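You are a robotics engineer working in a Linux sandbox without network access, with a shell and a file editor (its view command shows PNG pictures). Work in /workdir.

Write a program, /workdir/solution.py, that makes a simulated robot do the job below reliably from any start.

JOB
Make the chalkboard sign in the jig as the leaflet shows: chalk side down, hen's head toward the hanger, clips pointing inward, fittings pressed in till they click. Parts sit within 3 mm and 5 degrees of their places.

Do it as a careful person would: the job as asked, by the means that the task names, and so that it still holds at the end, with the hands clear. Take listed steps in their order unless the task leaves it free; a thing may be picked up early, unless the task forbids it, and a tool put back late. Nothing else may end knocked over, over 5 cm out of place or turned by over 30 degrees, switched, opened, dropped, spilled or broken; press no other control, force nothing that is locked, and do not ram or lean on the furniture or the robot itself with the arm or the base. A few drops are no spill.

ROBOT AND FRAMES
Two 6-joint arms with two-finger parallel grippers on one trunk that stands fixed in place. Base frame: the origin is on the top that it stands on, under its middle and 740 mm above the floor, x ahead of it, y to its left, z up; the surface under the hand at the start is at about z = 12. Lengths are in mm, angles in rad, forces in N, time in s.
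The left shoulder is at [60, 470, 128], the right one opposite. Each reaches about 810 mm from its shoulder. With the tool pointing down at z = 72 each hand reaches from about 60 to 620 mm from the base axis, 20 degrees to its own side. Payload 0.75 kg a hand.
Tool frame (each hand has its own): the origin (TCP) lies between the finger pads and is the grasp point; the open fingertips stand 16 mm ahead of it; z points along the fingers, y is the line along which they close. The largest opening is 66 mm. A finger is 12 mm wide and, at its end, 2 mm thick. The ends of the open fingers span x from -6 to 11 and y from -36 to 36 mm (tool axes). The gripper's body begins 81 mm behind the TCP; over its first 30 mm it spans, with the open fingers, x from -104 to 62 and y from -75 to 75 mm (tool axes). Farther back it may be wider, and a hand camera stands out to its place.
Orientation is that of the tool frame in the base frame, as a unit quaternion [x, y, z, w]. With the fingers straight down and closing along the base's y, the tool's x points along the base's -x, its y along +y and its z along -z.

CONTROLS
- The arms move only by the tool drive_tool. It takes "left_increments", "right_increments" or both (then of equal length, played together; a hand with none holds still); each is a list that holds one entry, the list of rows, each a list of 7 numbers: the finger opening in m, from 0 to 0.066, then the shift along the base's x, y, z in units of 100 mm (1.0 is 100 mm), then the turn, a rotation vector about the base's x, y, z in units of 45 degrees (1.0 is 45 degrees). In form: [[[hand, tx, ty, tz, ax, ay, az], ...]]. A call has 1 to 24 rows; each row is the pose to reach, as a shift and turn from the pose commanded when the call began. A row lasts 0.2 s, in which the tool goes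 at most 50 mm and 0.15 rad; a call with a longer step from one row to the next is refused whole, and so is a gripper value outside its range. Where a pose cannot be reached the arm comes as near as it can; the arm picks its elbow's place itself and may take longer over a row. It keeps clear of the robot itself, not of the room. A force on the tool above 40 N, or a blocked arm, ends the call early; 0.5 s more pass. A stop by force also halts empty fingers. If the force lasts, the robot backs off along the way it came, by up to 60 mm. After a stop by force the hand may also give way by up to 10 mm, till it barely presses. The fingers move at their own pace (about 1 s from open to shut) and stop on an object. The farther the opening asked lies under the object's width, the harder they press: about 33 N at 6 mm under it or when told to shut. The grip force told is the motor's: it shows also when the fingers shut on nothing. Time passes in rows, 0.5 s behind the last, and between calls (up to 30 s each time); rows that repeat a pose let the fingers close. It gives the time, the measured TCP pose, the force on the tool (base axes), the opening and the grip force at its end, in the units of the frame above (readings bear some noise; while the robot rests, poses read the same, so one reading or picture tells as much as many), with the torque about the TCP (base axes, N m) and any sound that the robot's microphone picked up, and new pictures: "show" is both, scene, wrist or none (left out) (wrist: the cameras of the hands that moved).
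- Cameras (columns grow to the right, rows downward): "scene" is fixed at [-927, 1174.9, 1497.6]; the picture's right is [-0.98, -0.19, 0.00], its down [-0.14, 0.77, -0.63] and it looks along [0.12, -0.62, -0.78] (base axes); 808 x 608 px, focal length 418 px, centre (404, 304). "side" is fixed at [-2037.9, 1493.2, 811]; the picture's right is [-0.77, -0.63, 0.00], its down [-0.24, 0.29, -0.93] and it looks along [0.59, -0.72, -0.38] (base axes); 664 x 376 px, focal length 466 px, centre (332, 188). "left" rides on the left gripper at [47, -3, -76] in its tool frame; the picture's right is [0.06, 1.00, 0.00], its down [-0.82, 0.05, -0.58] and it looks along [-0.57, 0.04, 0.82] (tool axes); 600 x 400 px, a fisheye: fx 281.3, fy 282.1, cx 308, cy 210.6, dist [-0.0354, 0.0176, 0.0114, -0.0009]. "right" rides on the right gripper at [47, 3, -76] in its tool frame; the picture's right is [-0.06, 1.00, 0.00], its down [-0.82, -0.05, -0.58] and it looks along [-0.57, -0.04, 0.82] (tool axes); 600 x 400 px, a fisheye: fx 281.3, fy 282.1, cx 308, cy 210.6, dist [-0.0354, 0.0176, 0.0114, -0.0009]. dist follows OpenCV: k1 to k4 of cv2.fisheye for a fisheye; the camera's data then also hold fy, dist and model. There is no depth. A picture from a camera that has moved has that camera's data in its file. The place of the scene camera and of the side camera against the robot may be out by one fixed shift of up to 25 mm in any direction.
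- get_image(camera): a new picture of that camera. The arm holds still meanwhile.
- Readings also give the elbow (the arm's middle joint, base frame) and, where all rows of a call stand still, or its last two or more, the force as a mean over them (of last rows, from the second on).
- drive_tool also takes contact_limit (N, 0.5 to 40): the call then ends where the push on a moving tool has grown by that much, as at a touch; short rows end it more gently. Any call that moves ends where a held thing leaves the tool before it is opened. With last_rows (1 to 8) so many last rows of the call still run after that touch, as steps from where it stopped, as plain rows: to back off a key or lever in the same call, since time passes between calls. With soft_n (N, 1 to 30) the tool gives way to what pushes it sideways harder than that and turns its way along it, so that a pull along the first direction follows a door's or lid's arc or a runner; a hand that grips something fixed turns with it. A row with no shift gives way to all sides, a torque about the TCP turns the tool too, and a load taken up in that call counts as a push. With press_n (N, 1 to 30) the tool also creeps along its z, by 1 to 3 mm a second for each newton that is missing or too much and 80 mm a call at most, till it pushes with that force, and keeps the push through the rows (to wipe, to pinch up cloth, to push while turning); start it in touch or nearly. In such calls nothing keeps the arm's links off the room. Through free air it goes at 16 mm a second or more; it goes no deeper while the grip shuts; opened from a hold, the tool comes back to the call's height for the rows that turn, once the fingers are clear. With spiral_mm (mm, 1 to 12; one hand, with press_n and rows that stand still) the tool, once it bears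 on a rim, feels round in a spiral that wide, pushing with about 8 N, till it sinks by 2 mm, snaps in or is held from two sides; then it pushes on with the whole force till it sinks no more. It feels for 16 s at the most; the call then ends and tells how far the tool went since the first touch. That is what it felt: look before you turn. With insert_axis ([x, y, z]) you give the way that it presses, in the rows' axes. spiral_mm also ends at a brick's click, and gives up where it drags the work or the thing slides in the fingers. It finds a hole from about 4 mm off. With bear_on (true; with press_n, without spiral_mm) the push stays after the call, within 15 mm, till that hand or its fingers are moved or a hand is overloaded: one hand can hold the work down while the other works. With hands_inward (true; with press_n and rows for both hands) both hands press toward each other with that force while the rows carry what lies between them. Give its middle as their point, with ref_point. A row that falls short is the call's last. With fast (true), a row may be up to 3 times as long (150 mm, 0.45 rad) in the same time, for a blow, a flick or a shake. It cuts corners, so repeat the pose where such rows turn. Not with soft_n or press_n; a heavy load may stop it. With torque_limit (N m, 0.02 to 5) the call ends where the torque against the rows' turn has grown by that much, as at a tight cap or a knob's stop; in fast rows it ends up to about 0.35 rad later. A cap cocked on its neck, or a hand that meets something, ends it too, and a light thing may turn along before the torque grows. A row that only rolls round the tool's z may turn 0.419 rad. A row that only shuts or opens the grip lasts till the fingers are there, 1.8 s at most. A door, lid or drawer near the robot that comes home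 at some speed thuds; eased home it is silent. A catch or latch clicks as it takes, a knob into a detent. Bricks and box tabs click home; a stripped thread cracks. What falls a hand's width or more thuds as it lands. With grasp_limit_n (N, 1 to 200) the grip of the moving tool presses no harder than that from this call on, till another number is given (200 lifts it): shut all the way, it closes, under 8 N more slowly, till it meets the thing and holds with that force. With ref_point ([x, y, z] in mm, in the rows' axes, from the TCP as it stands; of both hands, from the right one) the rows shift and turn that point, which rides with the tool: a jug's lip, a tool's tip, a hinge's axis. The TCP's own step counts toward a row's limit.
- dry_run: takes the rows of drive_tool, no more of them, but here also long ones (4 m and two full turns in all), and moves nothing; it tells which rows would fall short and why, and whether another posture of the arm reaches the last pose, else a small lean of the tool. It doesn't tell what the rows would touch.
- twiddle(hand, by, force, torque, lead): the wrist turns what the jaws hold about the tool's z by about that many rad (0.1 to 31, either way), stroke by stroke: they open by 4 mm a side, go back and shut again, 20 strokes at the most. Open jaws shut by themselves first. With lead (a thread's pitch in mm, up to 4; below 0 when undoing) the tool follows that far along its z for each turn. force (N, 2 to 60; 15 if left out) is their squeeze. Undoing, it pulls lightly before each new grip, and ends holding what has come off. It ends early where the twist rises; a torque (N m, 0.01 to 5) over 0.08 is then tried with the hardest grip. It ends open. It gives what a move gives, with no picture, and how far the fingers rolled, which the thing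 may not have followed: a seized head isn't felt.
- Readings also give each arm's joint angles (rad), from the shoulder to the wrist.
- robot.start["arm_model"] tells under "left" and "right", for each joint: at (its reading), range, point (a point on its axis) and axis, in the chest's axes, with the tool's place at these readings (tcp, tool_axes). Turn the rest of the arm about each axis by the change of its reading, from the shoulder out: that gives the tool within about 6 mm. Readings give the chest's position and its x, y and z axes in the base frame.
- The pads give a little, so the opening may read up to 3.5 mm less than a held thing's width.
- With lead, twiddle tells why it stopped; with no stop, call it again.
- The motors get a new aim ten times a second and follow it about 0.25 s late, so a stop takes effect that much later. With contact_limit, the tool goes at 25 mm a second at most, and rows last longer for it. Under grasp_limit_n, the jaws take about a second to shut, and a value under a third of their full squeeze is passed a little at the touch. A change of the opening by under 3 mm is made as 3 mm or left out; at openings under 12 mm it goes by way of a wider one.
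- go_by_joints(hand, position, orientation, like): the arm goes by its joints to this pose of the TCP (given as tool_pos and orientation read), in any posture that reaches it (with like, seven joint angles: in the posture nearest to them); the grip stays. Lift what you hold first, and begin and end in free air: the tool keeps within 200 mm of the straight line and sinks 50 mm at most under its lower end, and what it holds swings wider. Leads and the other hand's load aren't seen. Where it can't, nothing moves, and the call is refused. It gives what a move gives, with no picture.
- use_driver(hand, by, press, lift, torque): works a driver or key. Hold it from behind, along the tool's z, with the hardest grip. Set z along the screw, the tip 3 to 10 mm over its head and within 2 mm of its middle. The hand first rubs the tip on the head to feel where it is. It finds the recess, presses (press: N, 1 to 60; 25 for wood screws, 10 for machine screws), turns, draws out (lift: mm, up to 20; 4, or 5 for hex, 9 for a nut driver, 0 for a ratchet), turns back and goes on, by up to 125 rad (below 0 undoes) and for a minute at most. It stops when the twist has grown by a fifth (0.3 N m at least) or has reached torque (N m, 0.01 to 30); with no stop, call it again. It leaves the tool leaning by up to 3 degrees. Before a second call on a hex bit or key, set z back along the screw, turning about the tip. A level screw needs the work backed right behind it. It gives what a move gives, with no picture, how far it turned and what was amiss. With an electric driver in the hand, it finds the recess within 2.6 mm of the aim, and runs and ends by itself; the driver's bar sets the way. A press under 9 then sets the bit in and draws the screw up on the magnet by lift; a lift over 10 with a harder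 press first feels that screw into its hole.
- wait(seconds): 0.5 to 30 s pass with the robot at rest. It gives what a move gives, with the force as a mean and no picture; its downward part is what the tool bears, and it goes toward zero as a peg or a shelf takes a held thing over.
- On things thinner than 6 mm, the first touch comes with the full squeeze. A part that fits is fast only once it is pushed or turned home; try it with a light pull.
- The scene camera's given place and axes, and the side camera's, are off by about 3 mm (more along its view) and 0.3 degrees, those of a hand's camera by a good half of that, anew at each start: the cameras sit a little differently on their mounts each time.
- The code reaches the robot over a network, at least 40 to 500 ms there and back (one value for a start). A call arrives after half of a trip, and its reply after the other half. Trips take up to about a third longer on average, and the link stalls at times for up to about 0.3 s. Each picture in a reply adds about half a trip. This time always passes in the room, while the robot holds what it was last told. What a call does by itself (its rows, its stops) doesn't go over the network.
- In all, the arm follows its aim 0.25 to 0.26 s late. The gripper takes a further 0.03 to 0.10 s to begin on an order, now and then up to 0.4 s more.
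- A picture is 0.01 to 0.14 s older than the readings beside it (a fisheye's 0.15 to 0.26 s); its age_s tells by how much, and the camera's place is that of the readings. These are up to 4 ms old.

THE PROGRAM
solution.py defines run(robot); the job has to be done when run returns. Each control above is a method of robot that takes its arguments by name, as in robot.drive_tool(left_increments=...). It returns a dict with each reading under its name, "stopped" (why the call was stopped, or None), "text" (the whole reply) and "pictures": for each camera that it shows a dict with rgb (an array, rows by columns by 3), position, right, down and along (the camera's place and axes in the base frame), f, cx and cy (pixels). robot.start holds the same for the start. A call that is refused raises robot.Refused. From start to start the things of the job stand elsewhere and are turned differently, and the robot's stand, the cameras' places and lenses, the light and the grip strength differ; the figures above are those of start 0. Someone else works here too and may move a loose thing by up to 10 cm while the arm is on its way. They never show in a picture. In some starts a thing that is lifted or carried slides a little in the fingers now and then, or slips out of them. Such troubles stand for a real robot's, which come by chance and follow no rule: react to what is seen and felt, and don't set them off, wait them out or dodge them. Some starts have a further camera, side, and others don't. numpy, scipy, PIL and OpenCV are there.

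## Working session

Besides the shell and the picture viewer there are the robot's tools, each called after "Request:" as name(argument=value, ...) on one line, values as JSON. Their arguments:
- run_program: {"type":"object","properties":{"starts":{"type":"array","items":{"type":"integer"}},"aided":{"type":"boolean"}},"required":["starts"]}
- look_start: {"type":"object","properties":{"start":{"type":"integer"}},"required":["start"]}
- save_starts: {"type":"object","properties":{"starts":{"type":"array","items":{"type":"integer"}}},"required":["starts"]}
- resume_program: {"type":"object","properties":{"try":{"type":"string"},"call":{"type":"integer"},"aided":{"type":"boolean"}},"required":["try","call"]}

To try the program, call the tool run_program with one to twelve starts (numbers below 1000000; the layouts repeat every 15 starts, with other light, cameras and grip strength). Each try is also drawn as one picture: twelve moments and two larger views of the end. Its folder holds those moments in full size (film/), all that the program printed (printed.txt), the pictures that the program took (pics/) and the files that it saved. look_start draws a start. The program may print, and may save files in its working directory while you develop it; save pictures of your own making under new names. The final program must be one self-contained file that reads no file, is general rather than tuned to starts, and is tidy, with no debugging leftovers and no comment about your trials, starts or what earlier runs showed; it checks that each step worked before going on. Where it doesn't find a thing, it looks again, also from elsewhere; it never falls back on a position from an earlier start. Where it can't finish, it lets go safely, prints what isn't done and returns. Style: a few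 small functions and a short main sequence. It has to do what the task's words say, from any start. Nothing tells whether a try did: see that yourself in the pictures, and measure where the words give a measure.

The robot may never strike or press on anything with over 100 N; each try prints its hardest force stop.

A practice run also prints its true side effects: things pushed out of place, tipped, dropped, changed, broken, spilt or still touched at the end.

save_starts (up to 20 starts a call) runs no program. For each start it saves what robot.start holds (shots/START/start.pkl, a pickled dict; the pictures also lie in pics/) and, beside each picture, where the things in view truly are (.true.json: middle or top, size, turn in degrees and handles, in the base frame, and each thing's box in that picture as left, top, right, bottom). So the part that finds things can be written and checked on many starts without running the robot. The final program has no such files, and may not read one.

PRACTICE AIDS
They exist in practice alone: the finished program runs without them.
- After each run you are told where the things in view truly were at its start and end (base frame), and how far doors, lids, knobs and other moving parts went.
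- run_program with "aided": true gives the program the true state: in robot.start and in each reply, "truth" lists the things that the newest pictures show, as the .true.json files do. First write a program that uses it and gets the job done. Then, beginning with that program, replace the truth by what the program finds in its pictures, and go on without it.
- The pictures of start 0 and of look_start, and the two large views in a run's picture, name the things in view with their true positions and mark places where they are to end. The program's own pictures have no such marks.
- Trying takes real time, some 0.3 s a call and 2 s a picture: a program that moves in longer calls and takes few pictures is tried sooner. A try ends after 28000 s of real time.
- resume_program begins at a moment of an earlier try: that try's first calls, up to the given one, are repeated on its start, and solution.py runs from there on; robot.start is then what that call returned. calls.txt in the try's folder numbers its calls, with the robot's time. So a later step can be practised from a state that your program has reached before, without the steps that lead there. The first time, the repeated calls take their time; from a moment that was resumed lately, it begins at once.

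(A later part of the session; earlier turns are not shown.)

```bash
cd /workdir; cat src/a_*.py src/b_*.py src/c_*.py src/d_*.py
```

```text
"""Assembles the framed chalkboard sign in its jig. Lengths are in mm, angles in rad, poses 4 x 4 matrices."""
from contextlib import suppress
from functools import cache, partial
from itertools import chain, islice, product, repeat

import cv2
import numpy as np
from numpy.linalg import inv, norm
from scipy.optimize import least_squares
from scipy.spatial import ConvexHull
from scipy.spatial.transform import Rotation

X, Y, Z = np.eye(3)
DEG = np.pi / 180


class Failure(Exception):
    """The job cannot be finished."""


class Trouble(Failure):
    """A step did not work out, but may when it is tried again."""


# ---------------------------------------------------------------- geometry

def pose(shift=(0, 0, 0), turn=(0, 0, 0)):
    """The pose, or the array of poses, with this position and rotation vector."""
    shift, turn = np.broadcast_arrays(np.asarray(shift, float), np.asarray(turn, float))
    out = np.zeros(shift.shape[:-1] + (4, 4))
    out[..., :3, :3] = Rotation.from_rotvec(turn.reshape(-1, 3).copy()).as_matrix().reshape(shift.shape + (3,))
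    out[..., :3, 3], out[..., 3, 3] = shift, 1
    return out


def spin(axis, angle):
    return pose(turn=np.multiply.outer(angle, axis))


def gap(start, end):
    """The shift and the rotation vector, in the outer axes, that lead from one pose to another."""
    turn = end[..., :3, :3] @ np.swapaxes(start[..., :3, :3], -1, -2)
    turn = Rotation.from_matrix(turn.reshape(-1, 3, 3)).as_rotvec().reshape(turn.shape[:-1])
    return np.concatenate([end[..., :3, 3] - start[..., :3, 3], turn], -1)


def moved(start, step):
    """The inverse of gap."""
    out = pose(turn=step[..., 3:]) @ start
    out[..., :3, 3] = start[..., :3, 3] + step[..., :3]
    return out


def carry(frame, points):
    """Points given in a frame, or in each of an array of frames, in the outer axes."""
    origin = frame[:3, 3] if frame.ndim == 2 else frame[..., None, :3, 3]
    return points @ np.swapaxes(frame[..., :3, :3], -1, -2) + origin


def unit(vectors):
    return vectors / (norm(vectors, axis=-1, keepdims=True) + 1e-12)


def box(xs, ys, zs):
    return np.array(list(product(xs, ys, zs)), float)


def ring(x, y, radius, z, count=12):
    angles = np.arange(count) * 2 * np.pi / count
    return np.c_[x + radius * np.cos(angles), y + radius * np.sin(angles), np.full(count, z)]


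class Shape:
    """A union of convex solids, with points sampled along their edges and round the holes in its top."""

    def __init__(self, solids, step, holes=()):
        self.solids, self.holes, self.planes, rows = solids, np.reshape(holes, (-1, 3)), [], []
        for number, corners in enumerate(solids):
            hull = ConvexHull(corners)
            self.planes.append(np.unique(hull.equations.round(6), axis=0))
            for (face, corner), other in np.ndenumerate(hull.neighbors):
                normals = hull.equations[[face, other], :3]
                if other > face and normals[0] @ normals[1] < 0.9999:
                    a, b = corners[np.delete(hull.simplices[face], corner)]
                    count = max(1, round(norm(b - a) / step))
                    rows += [np.r_[a + (b - a) * (i + 0.5) / count, unit(b - a), normals.ravel(), number]
                             for i in range(count)]
        rows = np.array(rows)
        self.points, self.tangents, self.normals = rows[:, :3], rows[:, 3:6], rows[:, 6:12].reshape(-1, 2, 3)
        self.clouds = [np.vstack([corners, self.points[rows[:, 12] == n]]) for n, corners in enumerate(solids)]
        beside = [self.points + np.dot(mix, self.normals) for mix in ((0.3, -0.1), (-0.1, 0.3))]
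        self.seams = self.holds(beside[0]) | self.holds(beside[1])
        self.middle = (self.points.min(0) + self.points.max(0)) / 2
        self.radius = norm(self.points - self.middle, axis=1).max()

    def hit(self, eye, rays):
        """After how many of its lengths each ray meets the shape."""
        first = np.full(len(rays), np.inf)
        for planes in self.planes:
            slope = rays @ planes[:, :3].T + 1e-12
            reach = -(planes[:, :3] @ eye + planes[:, 3]) / slope
            enter, leave = np.where(slope < 0, reach, 0).max(1), np.where(slope > 0, reach, np.inf).min(1)
            first = np.where(enter < leave, np.minimum(enter, first), first)
        return first

    def edges(self, eye):
        """The edge points that an eye sees, the outward way across each, and which lie on the outline."""
        sight = unit(eye - self.points)
        facing = np.einsum('nij,nj->ni', self.normals, sight)
        border = facing.prod(1) < 0
        crease = (facing.min(1) > 0.25) & (self.normals.prod(1).sum(1) < 0.6)
        chosen = np.flatnonzero(border | crease)
        points, outward = self.points[chosen], unit(self.normals[chosen].sum(1))
        across = unit(np.cross(self.tangents[chosen], sight[chosen]))
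        across *= np.where((across * outward).sum(1) < 0, -1, 1)[:, None]
        outline = border[chosen] & np.isinf(self.hit(eye, points + 0.3 * across - eye))
        seen = outline | (~self.seams[chosen] & (self.hit(eye, points + 0.3 * outward - eye) >= 1))
        holes = np.repeat(self.holes[unit(eye - self.holes)[:, 2] > 0.4], 20, 0)
        rims = np.resize(ring(0, 0, 1, 0, 20), holes.shape)
        return (np.r_[points[seen], holes + 3.3 * rims], np.r_[across[seen], -rims],
                np.r_[outline[seen], np.full(len(rims), True)])

    def holds(self, points):
        return np.any([(points @ p[:, :3].T + p[:, 3]).max(1) < 0 for p in self.planes], 0)


# ---------------------------------------------------------------- the kit and the bench

PLATE_TOP, RAIL_TOP = 12, 34


def jig_blocks():
    def block(x, y, dx, dy, height):
        top = PLATE_TOP + height
        return np.vstack([box((x - dx, x + dx), (y - dy, y + dy), (PLATE_TOP, top - 2.6)),
                          box((x - dx + 2.1, x + dx - 2.1), (y - dy + 2.1, y + dy - 2.1), [top])])
    corner = (111.6, 109.6, 6.3, 19.7, 10.5), (79.7, 141.5, 19.7, 6.3, 10.5), (56.3, 86.2, 9.8, 9.8, 14.2)
    return [block(a * x, b * y, *size) for a, b in product((1, -1), repeat=2) for x, y, *size in corner]


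def rail_solids(half):
    body = (0, 22), (31.7, 22), (31.7, 4), (26, 0), (4, 0), (0, 4)
    ledge = (31.7, 17.5), (37.8, 17.5), (37.8, 8.5), (31.7, 4)
    return [np.array([(end * (half - d), d - 19, z) for d, z in part for end in (1, -1)]) for part in (body, ledge)]


def rail_holes(*pairs):
    return [(end * x, y, 22) for x, y in pairs for end in (1, -1)]


def pin(x):
    return np.vstack([ring(x, 0, 3, 0), ring(x, 0, 3, -8), ring(x, 0, 1.85, -10)])


def joiner_solids():
    return [solid for end in (1, -1) for solid in (
        np.vstack([box([0], (-5.3, 5.3), (0, 11)), box([18.8 * end], (-8.3, 8.3), (0, 11))]), pin(12 * end))]


def clip_solids():
    tongue = np.vstack([box((-5.5, 5.5), [8], (0, 3)), ring(0, 18.5, 5.5, 0), ring(0, 18.5, 5.5, 3)])
    return [box((-7, 7), (-8, 8), (0, 13)), tongue, pin(0)]


def hanger_solids():
    ends = [solid for end in (1, -1) for solid in (box((14.5 * end, 26.9 * end), (-5.9, 5.9), (0, 11)), pin(21 * end))]
    return ends + [box((-14.5, 14.5), (-4.5, 4.5), (8.4, 11))]


def pillar(radius, height):
    return np.vstack([ring(0, 0, radius, 0), ring(0, 0, radius, height)])


class Kind:
    """What a sort of thing looks like."""

    def __init__(self, name, solids, colours, step=6, holes=()):
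        self.name, self.shape, self.colours = name, Shape(solids, step, holes), colours.split()
        self.colour = self.colours[0]


ANY_COLOUR = ' paper wood warm red brass dark black'
BLOCKS = Kind('jig', jig_blocks(), 'green dark black', 4)
PLATE = Kind('jig plate', [box((-118, 118), (-148, 148), (0, PLATE_TOP))], 'wood warm paper')
TRAY = Kind('tray', [box((-85, 85), (-125, 125), (0, 16))], 'wood warm')
STAND = Kind('stand', [box((-20, 20), (-110, 110), (0, 26))], 'wood warm red brass')
RACK = Kind('rack', [box((-40, 40), (-105, 105), (0, 20)), box((-28, 56), (-90, 90), (20, 148))], 'warm' + ANY_COLOUR)
POST = Kind('post', [box((-25, 25), (-25, 25), (0, 26)), box((-10, 10), (-10, 10), (0, 160))], 'wood' + ANY_COLOUR)
LEAFLET = Kind('leaflet', [np.vstack([box((0, 20), (-210, 210), [0]), box((124, 127), (-210, 210), [265])]),
                           box((3, 193), (-210, 210), (0, 2))], 'paper' + ANY_COLOUR)
NEIGHBOURS = Kind('other work places', [box((-300, 450), (570, 900), (0, 70)), box((80, 450), (560, 900), (0, 270)),
                                        box((-150, 450), (-1100, -710), (0, 60)),
                                        box((180, 450), (-1100, -665), (0, 270))], ANY_COLOUR, 20)
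BOARD = Kind('chalkboard', [box((-72, 72), (-102, 102), (-2, 2))], 'plain' + ANY_COLOUR)
LONG_RAIL = Kind('long rail', rail_solids(134.5), 'red warm black', 4, rail_holes((105.5, -6.8), (52, 1.4)))
SHORT_RAIL = Kind('short rail', rail_solids(104.5), 'red warm black', 4, rail_holes((75.5, -6.8)))
HANGER_RAIL = Kind('hanger rail', rail_solids(104.5), 'red warm black', 4, rail_holes((75.5, -6.8), (21, -5.4)))
RAILS = LONG_RAIL, HANGER_RAIL, SHORT_RAIL
JOINER = Kind('joiner', joiner_solids(), 'wood', 1.5)
CLIP = Kind('clip', clip_solids(), 'dark', 1.5)
HANGER = Kind('hanger', hanger_solids(), 'brass', 1.5)
TRUNK = Kind('trunk', [pillar(48, 90), pillar(33, 900)], 'dark black')
ARM_BASE = Kind('arm base', [pillar(110, 12), pillar(100, 190)], 'dark black')
BUSY_HAND = Kind('hand', [np.vstack([box((-10, 15), (-10, 10), [16]), box((-120, 70), (-85, 85), (-70, -450))])],
                 'dark black', 12)

# The parts' poses in the jig, in the leaflet's order, and the roots of the fittings' pins.
SEATS = {kind: [pose((x, y, z), turn * DEG * Z) for x, y, turn in seats] for kind, z, seats in (
    (LONG_RAIL, PLATE_TOP, [(-85.7, 0, -90), (85.7, 0, 90)]),
    (HANGER_RAIL, PLATE_TOP, [(0, 115.7, 180)]),
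    (SHORT_RAIL, PLATE_TOP, [(0, -115.7, 0)]),
    (JOINER, RAIL_TOP, [(84 * a, 114 * b, -45 * a * b) for a, b in product((1, -1), repeat=2)]),
    (BOARD, RAIL_TOP - 2.5, [(0, 0, 0)]),
    (CLIP, RAIL_TOP, [(84.3 * a, 52 * b, 90 * a) for a, b in product((1, -1), repeat=2)]),
    (HANGER, RAIL_TOP, [(0, 121.1, 0)]))}
PINS = {JOINER: box((-12, 12), [0], [0]), CLIP: np.zeros((1, 3)), HANGER: box((-21, 21), [0], [0])}


class Thing:
    """Something on the table, with the hand's poses in which it has been gripped or reached for."""

    def __init__(self, kind, place):
        self.kind, self.place, self.fitted, self.tried = kind, place, False, []

    @property
    def middle(self):
        return carry(self.place, self.kind.shape.middle)


# ---------------------------------------------------------------- what is in the way

class Relief:
    """Height maps of the things on the table, grown by several margins."""
    MARGINS = 1, 3, 7, 13, 22
    CORNER, SIZE = np.array([-250, -950]), (1150, 1900)

    def __init__(self, things):
        slabs = []
        for thing in things:
            for cloud in thing.kind.shape.clouds:
                points = carry(thing.place, cloud)
                for top in np.arange(points[:, 2].max(), points[:, 2].min(), -6):
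                    cells = points[points[:, 2] > top - 9, :2] - self.CORNER
                    slabs.append((top, cv2.convexHull(np.rint(cells[:, ::-1]).astype(np.int32))))
        self.maps = np.empty((len(self.MARGINS),) + self.SIZE, np.int16)
        for heights, margin in zip(self.maps, self.MARGINS):
            heights[:] = margin if margin > 3 else 0
            for top, outline in sorted(slabs, key=lambda slab: slab[0]):
                cv2.fillConvexPoly(heights, outline, top + margin)
                cv2.polylines(heights, [outline], True, top + margin, 2 * margin)

    def over(self, points, level):
        """How far the lowest of the points lies over one of the maps."""
        cells = np.clip(np.rint(points[..., :2] - self.CORNER), 0, np.subtract(self.SIZE, 1)).astype(int)
        return (points[..., 2] - self.maps[level][cells[..., 0], cells[..., 1]]).min(-1)


# ---------------------------------------------------------------- pictures

FAR = 5000


class Lens:
    """A fisheye lens."""

    def __init__(self, picture):
        self.focal, self.centre = np.array([picture['f'], picture['fy']]), np.array([picture['cx'], picture['cy']])
        self.angles = np.linspace(0, 2, 2000)
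        self.radii = self.angles * np.polyval([*picture['dist'][::-1], 1], self.angles ** 2)
        self.all_rays = self.rays(np.dstack(np.indices(picture['rgb'].shape[:2])[::-1]))

    def project(self, points):
        across = np.hypot(points[..., 0], points[..., 1]) + 1e-9
        radius = np.interp(np.arctan2(across, points[..., 2]), self.angles, self.radii)
        return points[..., :2] * (radius / across)[..., None] * self.focal + self.centre

    def rays(self, pixels):
        flat = (pixels - self.centre) / self.focal
        angle = np.interp(norm(flat, axis=-1, keepdims=True), self.radii, self.angles)
        return np.concatenate([unit(flat) * np.sin(angle), np.cos(angle)], -1)


def sample(image, pixels):
    """An image's values at a two-dimensional array of pixels."""
    return cv2.remap(image, pixels.astype(np.float32), None, cv2.INTER_LINEAR).astype(np.float32)


def ramp(value, zero, one):
    return np.clip((value - zero) / (one - zero), 0, 1)


def grown(mask, pixels):
    return cv2.dilate(mask.astype(np.uint8), cv2.getStructuringElement(cv2.MORPH_ELLIPSE, (2 * pixels + 1,) * 2)) > 0


def material(name, rgb, grey):
    """How well each pixel suits a material, from 0 to 1; grey is the bare table's colour."""
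    red, green, blue = (np.log(rgb + np.float32(5)) - np.log(grey + 5, dtype=np.float32)).transpose(2, 0, 1)
    redness, yellowness = red - green, green - blue
    warm, brass = ramp(redness + yellowness, 0.1, 0.3), ramp(yellowness, 0.36, 0.52)
    reddish = ramp(redness - yellowness, -0.04, 0.04)
    if name == 'dark':
        around = cv2.resize(cv2.medianBlur(rgb[::4, ::4].copy(), 25), rgb.shape[1::-1])
        ratios = (rgb + np.float32(5)) / (around + np.float32(5))
        on_rail = material('red', around, grey) > 0.5
        return ramp(np.where(on_rail, ratios[..., 0], ratios[..., 2]), 0.85, 0.6) * (1 - warm)
    if name == 'paper':
        return cv2.morphologyEx(ramp(blue, 0.1, 0.3) * (1 - warm), cv2.MORPH_CLOSE, np.ones((9, 9)))
    if name == 'finger':
        return ramp(rgb.max(2).astype(np.float32), 110, 70)
    return {'green': ramp(redness, -0.1, -0.25), 'black': ramp(np.maximum(red, blue), -0.2, -0.55), 'warm': warm,
            'plain': ramp(redness, 0.25, 0.12), 'scarlet': ramp(redness, 0.55, 0.75), 'brass': brass * (1 - reddish),
            'wood': warm * (1 - reddish) * (1 - brass), 'red': ramp(redness, 0.05, 0.13) * reddish}[name]


class View:
    """A picture from a hand camera."""

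    def __init__(self, arm, picture):
        self.arm, self.lens, self.opening, self.joints = arm, arm.lens, arm.width, arm.joints
        self.camera = arm.tool() @ arm.camera
        self.rgb = cv2.GaussianBlur(picture['rgb'], (0, 0), 0.7)
        fingers = self.cover(finger_solids(self.opening), arm.tool())
        self.free = ~grown(fingers, 4) & (self.lens.all_rays[..., 2] > 0.52)
        self.colours, self.traces, self.depth = {}, {}, np.full(self.free.shape, FAR, np.uint16)

    def project(self, points):
        return self.lens.project(carry(inv(self.camera), points))

    def onto(self, pixels, height):
        """Where these pixels lie on a level plane."""
        rays = self.lens.rays(pixels) @ self.camera[:3, :3].T
        return self.camera[:3, 3] + rays * (height - self.camera[2, 3]) / np.minimum(rays[..., 2:], -1e-3)

    def cover(self, clouds, place):
        """The pixels covered by convex clouds of points."""
        mask = np.zeros(self.rgb.shape[:2], np.uint8)
        for cloud in clouds:
            pixels = np.rint(16 * self.project(carry(place, cloud))).astype(np.int32)
            cv2.fillConvexPoly(mask, cv2.convexHull(pixels), 1, shift=4)
        return mask > 0

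    def colour(self, name):
        if name not in self.colours:
            self.colours[name] = np.uint8(255 * material(name, self.rgb, self.arm.grey))
        return self.colours[name]

    def blobs(self, name, least):
        _, _, stats, middles = cv2.connectedComponentsWithStats(np.uint8((self.colour(name) > 128) & self.free))
        return middles[1:][stats[1:, cv2.CC_STAT_AREA] >= least]

    def trace(self, thing):
        """The numbers of the pixels that a thing covers, and how far off it is at each."""
        key = thing.kind, thing.place.tobytes()
        if key not in self.traces:
            local, shape = inv(thing.place) @ self.camera, thing.kind.shape
            spots = np.flatnonzero(self.cover(shape.clouds, thing.place) & self.free)
            reach = shape.hit(local[:3, 3], self.lens.all_rays.reshape(-1, 3)[spots] @ local[:3, :3].T)
            self.traces[key] = np.int32(spots), np.uint16(np.minimum(reach, FAR))
        return self.traces[key]

    def expect(self, things, colour=None):
        """Notes how far off the known things are, and gives the pixels where they account for a colour."""
        self.depth[:] = FAR
        alike = np.zeros_like(self.free)
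        for thing in things:
            spots, reach = self.trace(thing)
            nearer = reach < self.depth.ravel()[spots]
            alike.put(spots[nearer], colour in thing.kind.colours)
            self.depth.put(spots[nearer], reach[nearer])
        return grown(alike, 2)

    def unhidden(self, points, pixels, slack):
        return sample(self.depth, pixels) + slack > norm(points - self.camera[:3, 3], axis=-1)

    def signs(self, colour, things):
        """For each pixel: 1 where it shows a colour that no known thing accounts for, -1 where not, 0 if in doubt."""
        signs = (self.colour(colour) / np.float32(127.5) - 1) * self.free
        signs[self.expect(things, colour) & (signs > -0.8)] = 0
        return signs

    def votes(self, points, colour, things):
        pixels = self.project(points)
        return sample(self.signs(colour, things), pixels) * self.unhidden(points, pixels, 6)


def match_edges(kind, place, view, reach, usable):
    """For the edge points of a thing: the point, the edge found near it in the picture, its normal, its weight."""
    points, across, outline = kind.shape.edges((inv(place) @ view.camera)[:3, 3])
    pixels = view.project(carry(place, points))
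    normals = unit(view.project(carry(place, points + 0.2 * across)) - pixels)
    steps = np.arange(-reach - 2, reach + 2.01, 0.5)
    lines = pixels[:, None] + normals[:, None] * steps[:, None]
    rgb, colour = sample(view.rgb, lines), sample(view.colour(kind.colour), lines) / 255
    shown = sample(usable.view(np.uint8), lines)[:, 4:-4] > 0
    contrast = norm(rgb[:, 4:-2] - rgb[:, 2:-4], axis=2)
    before, peak, after = contrast[:, :-2], contrast[:, 1:-1], contrast[:, 2:]
    suits = colour[:, :-8] * np.where(outline[:, None], 1 - 0.6 * colour[:, 8:], 0.5 * colour[:, 8:])
    merit = peak / (peak + 12) * (peak > 5) * (peak >= before) * (peak >= after) * suits * shown
    best = np.arange(len(points)), (merit * np.exp(-0.5 * (steps[4:-4] / reach) ** 2)).argmax(1)
    offset = steps[4:-4][best[1]] + 0.25 * (before - after)[best] / np.minimum((before + after - 2 * peak)[best], -1e-3)
    found = pixels + normals * np.clip(offset, -reach, reach)[:, None]
    keep = shown[:, len(steps) // 2 - 4] & np.ravel(view.unhidden(carry(place, points), pixels[None], 3))
    return points[keep], found[keep], normals[keep], merit[best][keep]


def fit(kind, guess, views, spread, reaches=(6, 4, 2.5, 1.5), usable=None):
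    """Draws a guessed pose onto the edges in the views. Gives the pose, the share of edges met and its information."""
    place, prior = guess, np.diag(1 / np.square(spread))
    nudges = np.vstack([np.zeros(6), 1e-4 * np.eye(6)])
    for reach in reaches:
        matches = [match_edges(kind, place, view, reach, view.free if usable is None else usable) for view in views]
        merit = np.concatenate([match[3] for match in matches])
        for _ in range(4):
            near = moved(place, nudges)
            errors = np.hstack([((view.project(carry(near, points)) - found) * normals).sum(-1)
                                for view, (points, found, normals, _) in zip(views, matches)])
            slopes = (errors[1:] - errors[0]) / 1e-4
            weighted = slopes * merit / (1 + (4 * errors[0] / reach) ** 2)
            information, gradient = weighted @ slopes.T, weighted @ errors[0] + prior @ gap(guess, place)
            place = moved(place, -np.linalg.solve(information + prior, gradient))
    return place, np.sum((merit > 0.08) * np.exp(-errors[0] ** 2)) / (len(merit) + 10), information


def best_fit(kind, guesses, *settings):
    return max((fit(kind, guess, *settings)[:2] for guess in guesses), key=lambda result: result[1])
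```

```bash
cd /workdir; cat src/e_*.py src/i_*.py
```

```text
# ---------------------------------------------------------------- the arms

LINKS = pose([(0, 0, 0), (0, 0, 0), (59.55, 0, 300), (0, 0, 200), (0, 0, 100), (0, 0, 200)])
AXES = Z, Y, Y, Z, Y, Z
LOWEST, HIGHEST = np.array([[-2.2, -1.2, 0.66, -2.85, 0.3, -2.92], [2.2, 1.15, 2.75, 2.85, 2.05, 2.92]])
PLAY = np.array([2.5, 11, 6, 2, 4, 1.5]) / 1000
STIFFNESS = np.array([75, 280, 245, 45, 120, 25]) * 1000
DOWN = spin(Y, np.pi)
FINGERTIP = np.array([3, 0, 16])
FINGER = np.array([(-72, -26, 19, 4, 26), (-50, -27, 25, 4, 28), (-30, -23, 17, 3, 22),
                   (-12, -11.9, 13.7, 2.8, 14), (16, -1.8, 8.2, 0, 1.75)])
HAND = np.vstack([box((-30, -6, 17), np.linspace(-76, 76, 11), (-73, -95)), box((40, 62), (-18, 0, 18), (-73, -92)),
                  box(np.linspace(-115, -45, 6), (-22, 0, 22), (-97, -135)),
                  *(ring(0, 0, 40, z, 8) for z in range(-225, -105, 23))])
SLEEVE = np.vstack([ring(0, 0, 35, z, 6) for z in range(0, 300, 25)])


def frames(joints):
    """The poses of an arm's links from its shoulder."""
    out = [np.eye(4)]
    for number, (link, axis) in enumerate(zip(LINKS, AXES)):
        out.append(out[-1] @ link @ spin(axis, joints[..., number]))
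    return out[1:]


def solve(tool):
    """The joint angles for a pose of the tool from the shoulder, and whether the arm is long enough."""
    upper, crook = np.hypot(300, 59.55), np.arctan2(59.55, 300)
    x, y, z = np.moveaxis(tool[..., :3, 3] - 200 * tool[..., :3, 2], -1, 0)
    cosine = (x * x + y * y + z * z - upper ** 2 - 300 ** 2) / (600 * upper)
    waist, bend = np.arctan2(y, x), np.arccos(np.clip(cosine, -1, 1))
    lean = np.arctan2(np.hypot(x, y), z) - np.arctan2(300 * np.sin(bend), upper + 300 * np.cos(bend))
    wrist = spin(Y, -lean - bend) @ spin(Z, -waist) @ tool
    return np.stack([waist, lean - crook, bend + crook, np.arctan2(wrist[..., 1, 2], wrist[..., 0, 2]),
                     np.arccos(np.clip(wrist[..., 2, 2], -1, 1)),
                     np.arctan2(wrist[..., 2, 1], -wrist[..., 2, 0])], -1), cosine < 1


def finger_points(opening, depths):
    """Points round both fingers at these depths along the tool, as [finger, point, xyz]."""
    out = []
    for z in depths:
        x0, x1, y0, y1 = (np.interp(z, FINGER[:, 0], column) for column in FINGER.T[1:])
        out += [box(np.linspace(x0, x1, 3), (opening / 2 + y0, opening / 2 + y1), [z])]
    return np.vstack(out) * np.array([[(1, 1, 1)], [(1, -1, 1)]])


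def finger_solids(opening):
    depths = np.r_[np.linspace(-72, -12, 9), 2, 16]
    return [solid for pair in zip(depths, depths[1:]) for solid in finger_points(opening, pair)]


class Arm:
    """One arm. Its poses are true ones: the errors of its readings are fitted and taken out."""
    ERROR_SIZES = np.array([[0.008, 0.008, 0.015, 0.05, 0.05, 0.05],  # the joints' zeros
                            [8, 8, 8, 0.015, 0.015, 0.015],  # the shoulder's pose
                            [2, 2, 4, 0.005, 0.005, 0.005]])  # the camera's pose

    def __init__(self, cell, name, side):
        self.cell, self.name, self.side = cell, name, side
        picture = cell.readings['pictures'][name]
        camera = pose(picture['position'])
        camera[:3, :3] = np.c_[picture['right'], picture['down'], picture['along']]
        self.shoulder, self.mount = pose((60, 470 * side, 128)), inv(self.told) @ camera
        self.lens, self.grey = Lens(picture), np.full(3, 120)
        self.lag, self.strain, self.opening = np.zeros(6), 0, 66
        self.load = self.hold = self.first_hold = self.source = self.errands = None
        self.set_errors(np.zeros(18))

    def set_errors(self, errors):
        self.offsets, base, camera = errors.reshape(3, 6) * self.ERROR_SIZES
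        self.errors, self.base, self.camera = errors, moved(self.shoulder, base), moved(self.mount, camera)

    def read(self, what):
        return self.cell.readings[f'{self.name}_{what}']

    @property
    def width(self):
        return self.read('gripper_width')

    @property
    def told(self):
        return pose(self.read('tool_pos'), Rotation.from_quat(self.read('orientation')).as_rotvec())

    @property
    def joints(self):
        return solve(inv(self.shoulder) @ self.told)[0]

    def tool(self, joints=None):
        return self.base @ frames((self.joints if joints is None else joints) + self.offsets)[-1]

    def reach(self, tools):
        """The joint readings at these poses, and which of them are well within the arm's range."""
        joints = solve(inv(self.base) @ tools)[0] - self.offsets
        return joints, np.all((joints > LOWEST) & (joints < HIGHEST), -1)

    def room(self, joints, relief, opening, load=None):
        """How freely the arm stands at each of these postures: 0 not at all, 1 barely, 2 well, 3 amply."""
        links = frames(joints + self.offsets)
        tips = finger_points(opening, (16, 11, 6, 0, -8, -18)).reshape(-1, 3)
        tips = carry(self.base @ links[5], tips if load is None else np.vstack([tips, load]))
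        hand = np.vstack([HAND, *finger_points(opening, (-30, -44, -58))])
        body = np.concatenate([carry(self.base @ links[5], hand), carry(self.base @ links[2], SLEEVE),
                               carry(self.base @ links[1], SLEEVE[42:])], -2)
        return sum((relief.over(tips, level) > 0) & (relief.over(body, level + 2) > 0) for level in range(3))

    def play(self, path, strains=None):
        """Drives through postures, a row each, leading every joint by as much as its friction holds it back."""
        last, aims = self.joints, []
        rows, self.strain = [frames(last + self.lag + self.strain)[-1]], 0
        for joints in path:
            self.lag = np.where(abs(joints - last) > 0.0015, np.sign(joints - last) * PLAY, self.lag)
            last = np.where((joints - last) * self.lag < 0, last, joints)
            aims.append(last + self.lag)
        aims = np.array(aims) + (0 if strains is None else strains)
        for tool in frames(aims)[-1]:
            step = gap(rows[-1], tool)
            count = int(max(norm(step[:3]) / 45, norm(step[3:]) / 0.14)) + 1
            rows += list(moved(rows[-1], np.outer(np.arange(1, count + 1) / count, step)))
        for first in range(1, len(rows), 24):
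            self.drive(gap(rows[first - 1], np.array(rows[first:first + 24])) / np.repeat([100, 45 * DEG], 3))
        if strains is not None:
            self.strain = aims[-1] - self.lag - self.joints

    def drive(self, steps):
        rows = np.c_[np.full(len(steps), self.opening / 1000), steps].tolist()
        try:
            self.cell.readings = self.cell.robot.drive_tool(**{f'{self.name}_increments': [rows]})
        except self.cell.robot.Refused as refusal:
            raise Trouble(f'the {self.name} arm refused a move ({refusal})') from refusal
        self.cell.heard += self.cell.readings['text']
        if self.cell.readings['stopped']:
            raise Trouble(f"the {self.name} arm was stopped ({self.cell.readings['stopped']})")

    def paced(self, path, stride):
        """Thins a dense path of postures to rows of at most this length."""
        tools = self.tool(path)
        steps = gap(tools[:-1], tools[1:])
        rows = np.r_[0, np.maximum(norm(steps[:, :3], axis=1) / stride, norm(steps[:, 3:], axis=1) / 0.1).cumsum()]
        marks = np.linspace(0, rows[-1], int(rows[-1]) + 2)[1:]
        return np.array([np.interp(np.r_[marks, marks[-1]], rows, joint) for joint in path.T]).T

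    def glide(self, goal, stride=12, strains=None):
        """Moves the tool along a straight line."""
        start = self.tool()
        line = moved(start, np.linspace(0, 1, 20)[:, None] * gap(start, goal))
        self.play(self.paced(np.unwrap(self.reach(line)[0], axis=0), stride), strains)

    def settle(self, goal, back, within):
        """Comes onto a pose, always from the same side so that friction acts alike, till little is left over."""
        aim = goal
        for attempt in range(6):
            end, away = self.reach(np.array([aim, pose(back) @ aim]))[0]
            away += np.where(away - end < -0.002, -0.006, 0.006)
            shares = np.array([0.75, 0.55, 0.38, 0.24, 0.13, 0.05, 0, 0])[:, None]
            self.play(np.vstack([self.paced(np.array([self.joints, away]), 14), end + shares * (away - end)]))
            error = gap(self.tool(), goal)
            debug(' settle', attempt, -error / np.repeat([1, DEG], 3), self.read('contact_force'))
            if attempt and error[:3] @ unit(back) < -4:
                raise Trouble(f'something is in the way of the {self.name} hand')
            error[3:5] *= norm(error[3:5]) > 0.9 * DEG
            if norm(error * (1, 1, 0.4, 25, 25, 25)) < within + 0.08 * attempt:
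                break
            aim = moved(self.tool(), error * (0.5 if attempt else 0.85))

    @property
    def held(self):
        """The pose of the part in the hand."""
        return self.tool() @ self.hold

    def tool_for(self, place):
        """The tool's pose that puts the part in the hand at a place."""
        return place @ inv(self.hold)

    def creep(self, goal, way, strokes):
        """Goes one way toward a pose, by strokes of limited length, as far as it can; gives how much is left."""
        for stroke in strokes:
            left = gap(self.tool(), goal)[:3] @ way
            if left > 0.6:
                self.glide(pose(min(left, stroke) * way) @ self.tool(), 2.5, self.strain)
                debug(' approach', gap(goal, self.tool()) / np.repeat([1, DEG], 3), self.read('contact_force'))
        return gap(self.tool(), goal)[:3] @ way

    def approach(self, goal, back=12 * Z, within=0.6):
        """Settles short of a pose, and goes straight on to it or till it rests on something; gives how much is left."""
        self.settle(pose(back) @ goal, 17 * unit(back), within)
        return self.creep(goal, -unit(back), (30, 3))

    def push(self, goal, force):
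        """Moves toward a pose against what is in the way, with the soft joints strained so as to bear by a force."""
        start, end = self.joints, self.reach(goal)[0]
        tips = carry(frames(end + np.vstack([np.zeros(6), 1e-4 * np.eye(6)]))[-1], FINGERTIP[None])[:, 0]
        strain = (tips[1:] - tips[0]) @ force / 1e-4 / STIFFNESS
        shares = np.minimum(np.arange(1, 8) / 5, 1)[:, None]
        self.play(start + shares * (end - start), self.strain + shares * (strain - self.strain))

    def relax(self):
        self.push(self.tool(), 0 * Z)

    def raised(self, joints, height):
        tool = pose(height * Z) @ frames(joints)[-1]
        wrist = tool[:3, 3] - 200 * tool[:3, 2]
        tool[:2, 3] -= unit(wrist[:2]) * max(0, norm(wrist[:2]) - np.sqrt(max(1e4, 588 ** 2 - wrist[2] ** 2)))
        return np.clip(solve(tool)[0], LOWEST - 0.05, HIGHEST + 0.05) if height else joints

    def travel(self, goal):
        """Moves the tool to a pose by the shortest of several ways that keeps clear of everything."""
        relief, start, end = self.cell.relief(self.load), self.joints, self.reach(goal)[0]
        load = carry(self.hold, self.load.kind.shape.points[::5]) if self.load else None
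        lifts, home = (0, 30, 70, 130, 200, 280), self.reach(self.rest)[0]
        ways = [np.array([start, self.raised(start, a), self.raised(end, b), end]) for a, b in product(lifts, lifts)]
        ways += [np.insert(way, 2, np.c_[way[1:3, 0], [home[1:5]] * 2, way[1:3, 5]], 0) for way in ways]
        best, best_lack = None, np.inf
        for way in sorted(ways, key=lambda way: norm(np.diff(way, axis=0) * (5, 5, 4, 2, 2, 0.5), axis=1).sum()):
            path = self.paced(np.vstack([np.linspace(a, b, 30) for a, b in zip(way, way[1:])]), 8)
            lack = np.array([1000, 10, 1, 0])[self.room(path, relief, self.opening or self.width, load)].sum()
            if lack < best_lack:
                best, best_lack = np.vstack([start, path]), lack
            if lack == 0:
                break
        self.play(self.paced(best, 26))

    @property
    def rest(self):
        return pose((330, 500 * self.side, 250)) @ DOWN

    def grip(self, opening):
        self.opening = min(66, opening)
        self.drive(np.zeros((2, 6)))

    def look(self):
        return View(self, self.cell.robot.get_image(camera=self.name)['pictures'][self.name])


class Cell:
    """The robot and all that is known of its table."""

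    def __init__(self, robot):
        self.robot, self.readings, self.heard = robot, robot.start, ''
        self.arms = Arm(self, 'left', 1), Arm(self, 'right', -1)
        self.things = [Thing(TRUNK, pose())] + [Thing(ARM_BASE, pose((60, 470 * arm.side, 0))) for arm in self.arms]
        self.jig, self.views = None, []

    def others(self, thing):
        return [other for other in self.things if other is not thing]

    def loose(self, kind):
        return [thing for thing in self.things if thing.kind is kind and not thing.fitted]

    def relief(self, without=None):
        return Relief(self.others(without))

    def use(self, arm):
        """Takes the other arm out of this one's way."""
        for other in self.arms:
            if other is not arm and not other.load and norm(gap(other.tool(), other.rest)[:3]) > 40:
                other.travel(other.rest)
        return arm


# ---------------------------------------------------------------- picking up and putting down

EMPTY = 1.0


def levelled(place):
    """A pose with any slight tilt taken out, since parts rest on their faces."""
    up = place[:3, abs(place[2, :3]).argmax()]
    tilt = np.cross(up * np.sign(up[2]), Z)
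    return moved(place, np.r_[0, 0, 0, tilt * (norm(tilt) < 0.08)])


def fit_rail(thing, views, tilt):
    """A rail's kind, its pose if it may be tilted by about so much, and the share of its edges that are met."""
    spread = 8, 8, 4, *(tilt + 0.03 * thing.place[:2, 1] ** 2), 0.1
    kind, place = read_rail(fit(thing.kind, levelled(thing.place), views, spread, (14, 14, 9, 6))[0], views)
    return kind, *fit(kind, place, views, spread, (7, 5, 4, 2.5, 2))[:2]


def examine(cell, thing):
    """Looks closely at a part from several sides and corrects its pose and its kind; tells whether it is there."""
    kind, place = thing.kind, thing.place
    aims = [carry(place, kind.shape.middle + x * X) for x in ((-70, 0, 70) if kind in RAILS else (0, 0))]
    views = look_round(cell, aims, 140 if kind in PINS else 200)
    for view in views:
        view.expect(cell.others(thing))
    if kind in PINS:
        place, share = recognise(kind, thing.middle, views)
        place = levelled(place)
    elif kind is BOARD:
        slides = box((0, -22, 22), (0, -15, 15), (0, -0.15, 0.15))
        guesses = [place @ pose((x, y, 0), turn * Z) for x, y, turn in slides]
        place, share = best_fit(kind, guesses, views, (8, 8, 4, 0.05, 0.05, 0.1), (14, 9, 6, 4, 2.5, 2))
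    else:
        flat, propped = fit_rail(thing, views, 0.002), fit_rail(thing, views, 0.1)
        kind, place, share = flat if flat[2] + 0.07 > propped[2] else propped
    debug('examine', kind.name, place, share, gap(thing.place, place) / np.repeat([1, DEG], 3), view=views, things=[Thing(kind, place)])
    if share < 0.4 or any(other.kind is kind and norm(gap(other.place, place)[:3]) < 8 for other in cell.others(thing)):
        return False
    thing.kind, thing.place = kind, place
    return True


def find_parts(cell, kind, views, zone):
    if kind in PINS:
        return find_fittings(cell, kind, 2, views, zone)
    return [cell.things.pop()] if find_large(cell, kind, views, zone, [kind.shape.middle[2] * 1.5], 180) else []


def candidates(cell, kind):
    """Where a loose part of a kind may be: where it last was, then round that place, then anywhere on the table."""
    lookalikes = [thing for other in RAILS if kind in RAILS and other is not kind for thing in cell.loose(other)]
    for thing in cell.loose(kind)[::-1] + lookalikes:
        cell.things.remove(thing)
        yield thing
        if thing not in cell.things:
            views = look_round(cell, ring(*thing.middle[:2], 60, 20, 5), 220)
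            yield from find_parts(cell, thing.kind, views, within(thing.middle, 170))
    for height in 215, 260:
        views = [view for arm in cell.arms for view in sweep(cell, arm, height)]
        yield from find_parts(cell, kind, views + circle_jig(cell, cell.arms[1], 3, [260]), ON_TABLE)


def pick_out(cell, kind):
    """A loose part of a kind, with its pose checked from close by."""
    for thing in candidates(cell, kind):
        cell.things.append(thing)
        if not examine(cell, thing) and kind is not BOARD:
            cell.things.remove(thing)
        elif thing.kind is kind:
            return thing
    raise Failure(f'no {kind.name} is in sight')


def take(cell, arm, thing, grip, skew):
    """Grips a part and lifts it."""
    tool, width = (column[grip] for column in grips(thing.kind)[:2])
    thing.tried.append(thing.place @ tool)
    arm.opening = min(66, width + slack(skew) + 16 * (thing.kind is BOARD))
    cell.use(arm).travel(askew(thing.place @ tool, skew) @ pose(-32 * Z))
    view = arm.look()
    view.expect(cell.others(thing))
    place, share, _ = fit(thing.kind, thing.place, [view], (3, 3, 0.3, 0.005, 0.005, 0.05))
    debug('take', gap(thing.place, place) / np.repeat([1, DEG], 3), share, view=view, things=[Thing(thing.kind, place)])
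    if share > 0.2:
        thing.place = place
    elif len(thing.tried) % 2:
        raise Trouble(f'the {thing.kind.name} is not where it was')
    goal = askew(thing.place @ tool, skew)
    left = arm.approach(goal, -14 * goal[:3, 2], 0.9)
    if left > 3.5:
        raise Trouble(f'the fingers do not get round the {thing.kind.name}')
    arm.grip(0)
    debug('gripped', width, arm.width, arm.read('gripper_force'), gap(arm.tool(), goal) / np.repeat([1, DEG], 3))
    if arm.width < EMPTY or abs(arm.width - width) > 3 + 20 * norm(skew):
        arm.grip(max(width, arm.width) + slack(skew))
        raise Trouble(f'the fingers did not shut on the {thing.kind.name} as they should')
    arm.load, arm.source, cell.heard = thing, thing.place, ''
    arm.hold = arm.first_hold = pose((inv(arm.tool()) @ goal)[:3, 3] * (1, 0, 1) + 4 * norm(skew) * Z) @ inv(tool)
    arm.glide(pose(32 * Z) @ arm.tool(), 6)


def check_hold(arm):
    """Measures how the part sits between the fingers, where it may have slid; gives the picture."""
    view, kind = arm.look(), arm.load.kind
    if arm.width < EMPTY:
        raise Trouble(f'the {kind.name} has slipped out of the fingers')
    view.camera, view.colours['dark'] = arm.camera, view.colour('black')
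    if kind in PINS:
        slides, spread = box((0, -2.5, 2.5, -5, 5), [0], [0]), (1, 0.5, 0.5, 0.01, 0.02, 0.02)
    else:
        slides, spread = box((0, -6, 6), [0], (0, 6)), (3, 0.5, 3, 0.01, 0.1, 0.02)
    arm.hold, share = best_fit(kind, pose(slides) @ arm.first_hold, [view], spread)
    view.camera = arm.tool() @ arm.camera
    debug('hold', gap(arm.first_hold, arm.hold) / np.repeat([1, DEG], 3), share, arm.width, view=view, things=[Thing(kind, arm.held)])
    view.expect([Thing(kind, arm.held)])
    return view


def let_go(arm):
    arm.relax()
    arm.load.place, arm.load = arm.held, None
    arm.grip(arm.width + 9)
    arm.glide(arm.tool() @ pose(-30 * Z), 6)


def set_down(arm, place):
    arm.travel(arm.tool_for(pose(30 * Z) @ place))
    check_hold(arm)
    arm.approach(arm.tool_for(pose(-Z) @ place), 14 * Z, 3)
    let_go(arm)


def clicked(cell, thing):
    """Whether a fitting has been heard to click home."""
    thing.fitted, cell.heard = thing.fitted or 'snap' in cell.heard, ''
    return thing.fitted


def back_off(cell):
    """Brings the hands into free air after a mishap, and notes where a part was lost."""
    for arm in cell.arms:
        if arm.load and arm.load.kind in PINS and clicked(cell, arm.load):
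            let_go(arm)
        if arm.load:
            arm.grip(0)
        if arm.load and arm.width < EMPTY:
            place = pose(-arm.held[2, 3] * Z) @ arm.held
            sunk = cell.relief(arm.load).over(carry(place, arm.load.kind.shape.points), 0)
            arm.load.place, arm.load = pose(-sunk * Z) @ place, None
        if arm.tool()[2, 3] < 100:
            arm.glide(pose(25 * Z) @ arm.tool() if arm.load else arm.tool() @ pose(-30 * Z), 6)


def touch(cell, point):
    """Sets the shut fingertips of one hand on a point; gives that arm."""
    tools, relief, options = pose(point + 12 * Z) @ ATTITUDES @ pose(-FINGERTIP), cell.relief(), []
    for arm in cell.arms:
        joints, good = arm.reach(tools)
        good &= arm.reach(pose(20 * Z) @ tools)[1] & (arm.room(joints, relief, 0) > 0)
        costs = tools[:, 2, 2] + 0.01 * norm(joints - arm.joints, axis=1)
        options += zip(costs[good], repeat(arm), tools[good])
    if not options:
        raise Trouble('no hand gets there')
    _, arm, tool = min(options, key=lambda option: option[0])
    arm.grip(0)
    cell.use(arm).travel(pose(20 * Z) @ tool)
    arm.approach(pose(-14 * Z) @ tool, 14 * Z, 1.5)
    return arm


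def drag(cell, point, shift):
    """Draws a thing along with the fingertips set on a point of its top."""
    arm = touch(cell, point)
    arm.creep(pose(shift + 1.5 * unit(shift)) @ arm.tool(), unit(shift), [30] + [4] * 7)
    arm.relax()
    arm.glide(pose(30 * Z) @ arm.tool(), 6)


def draw_out(cell, thing):
    """Draws a part that the fingers cannot get round toward open table."""
    space = open_table(cell.relief(thing)) * within(thing.middle, 30)
    top = np.r_[thing.middle[:2], carry(thing.place, thing.kind.shape.points)[:, 2].max()]
    shift = (TABLE.reshape(-1, 3)[space.argmax()] - top) * (1, 1, 0) if space.any() else -25 * X
    drag(cell, top, shift)
    thing.place = pose(shift) @ thing.place
```

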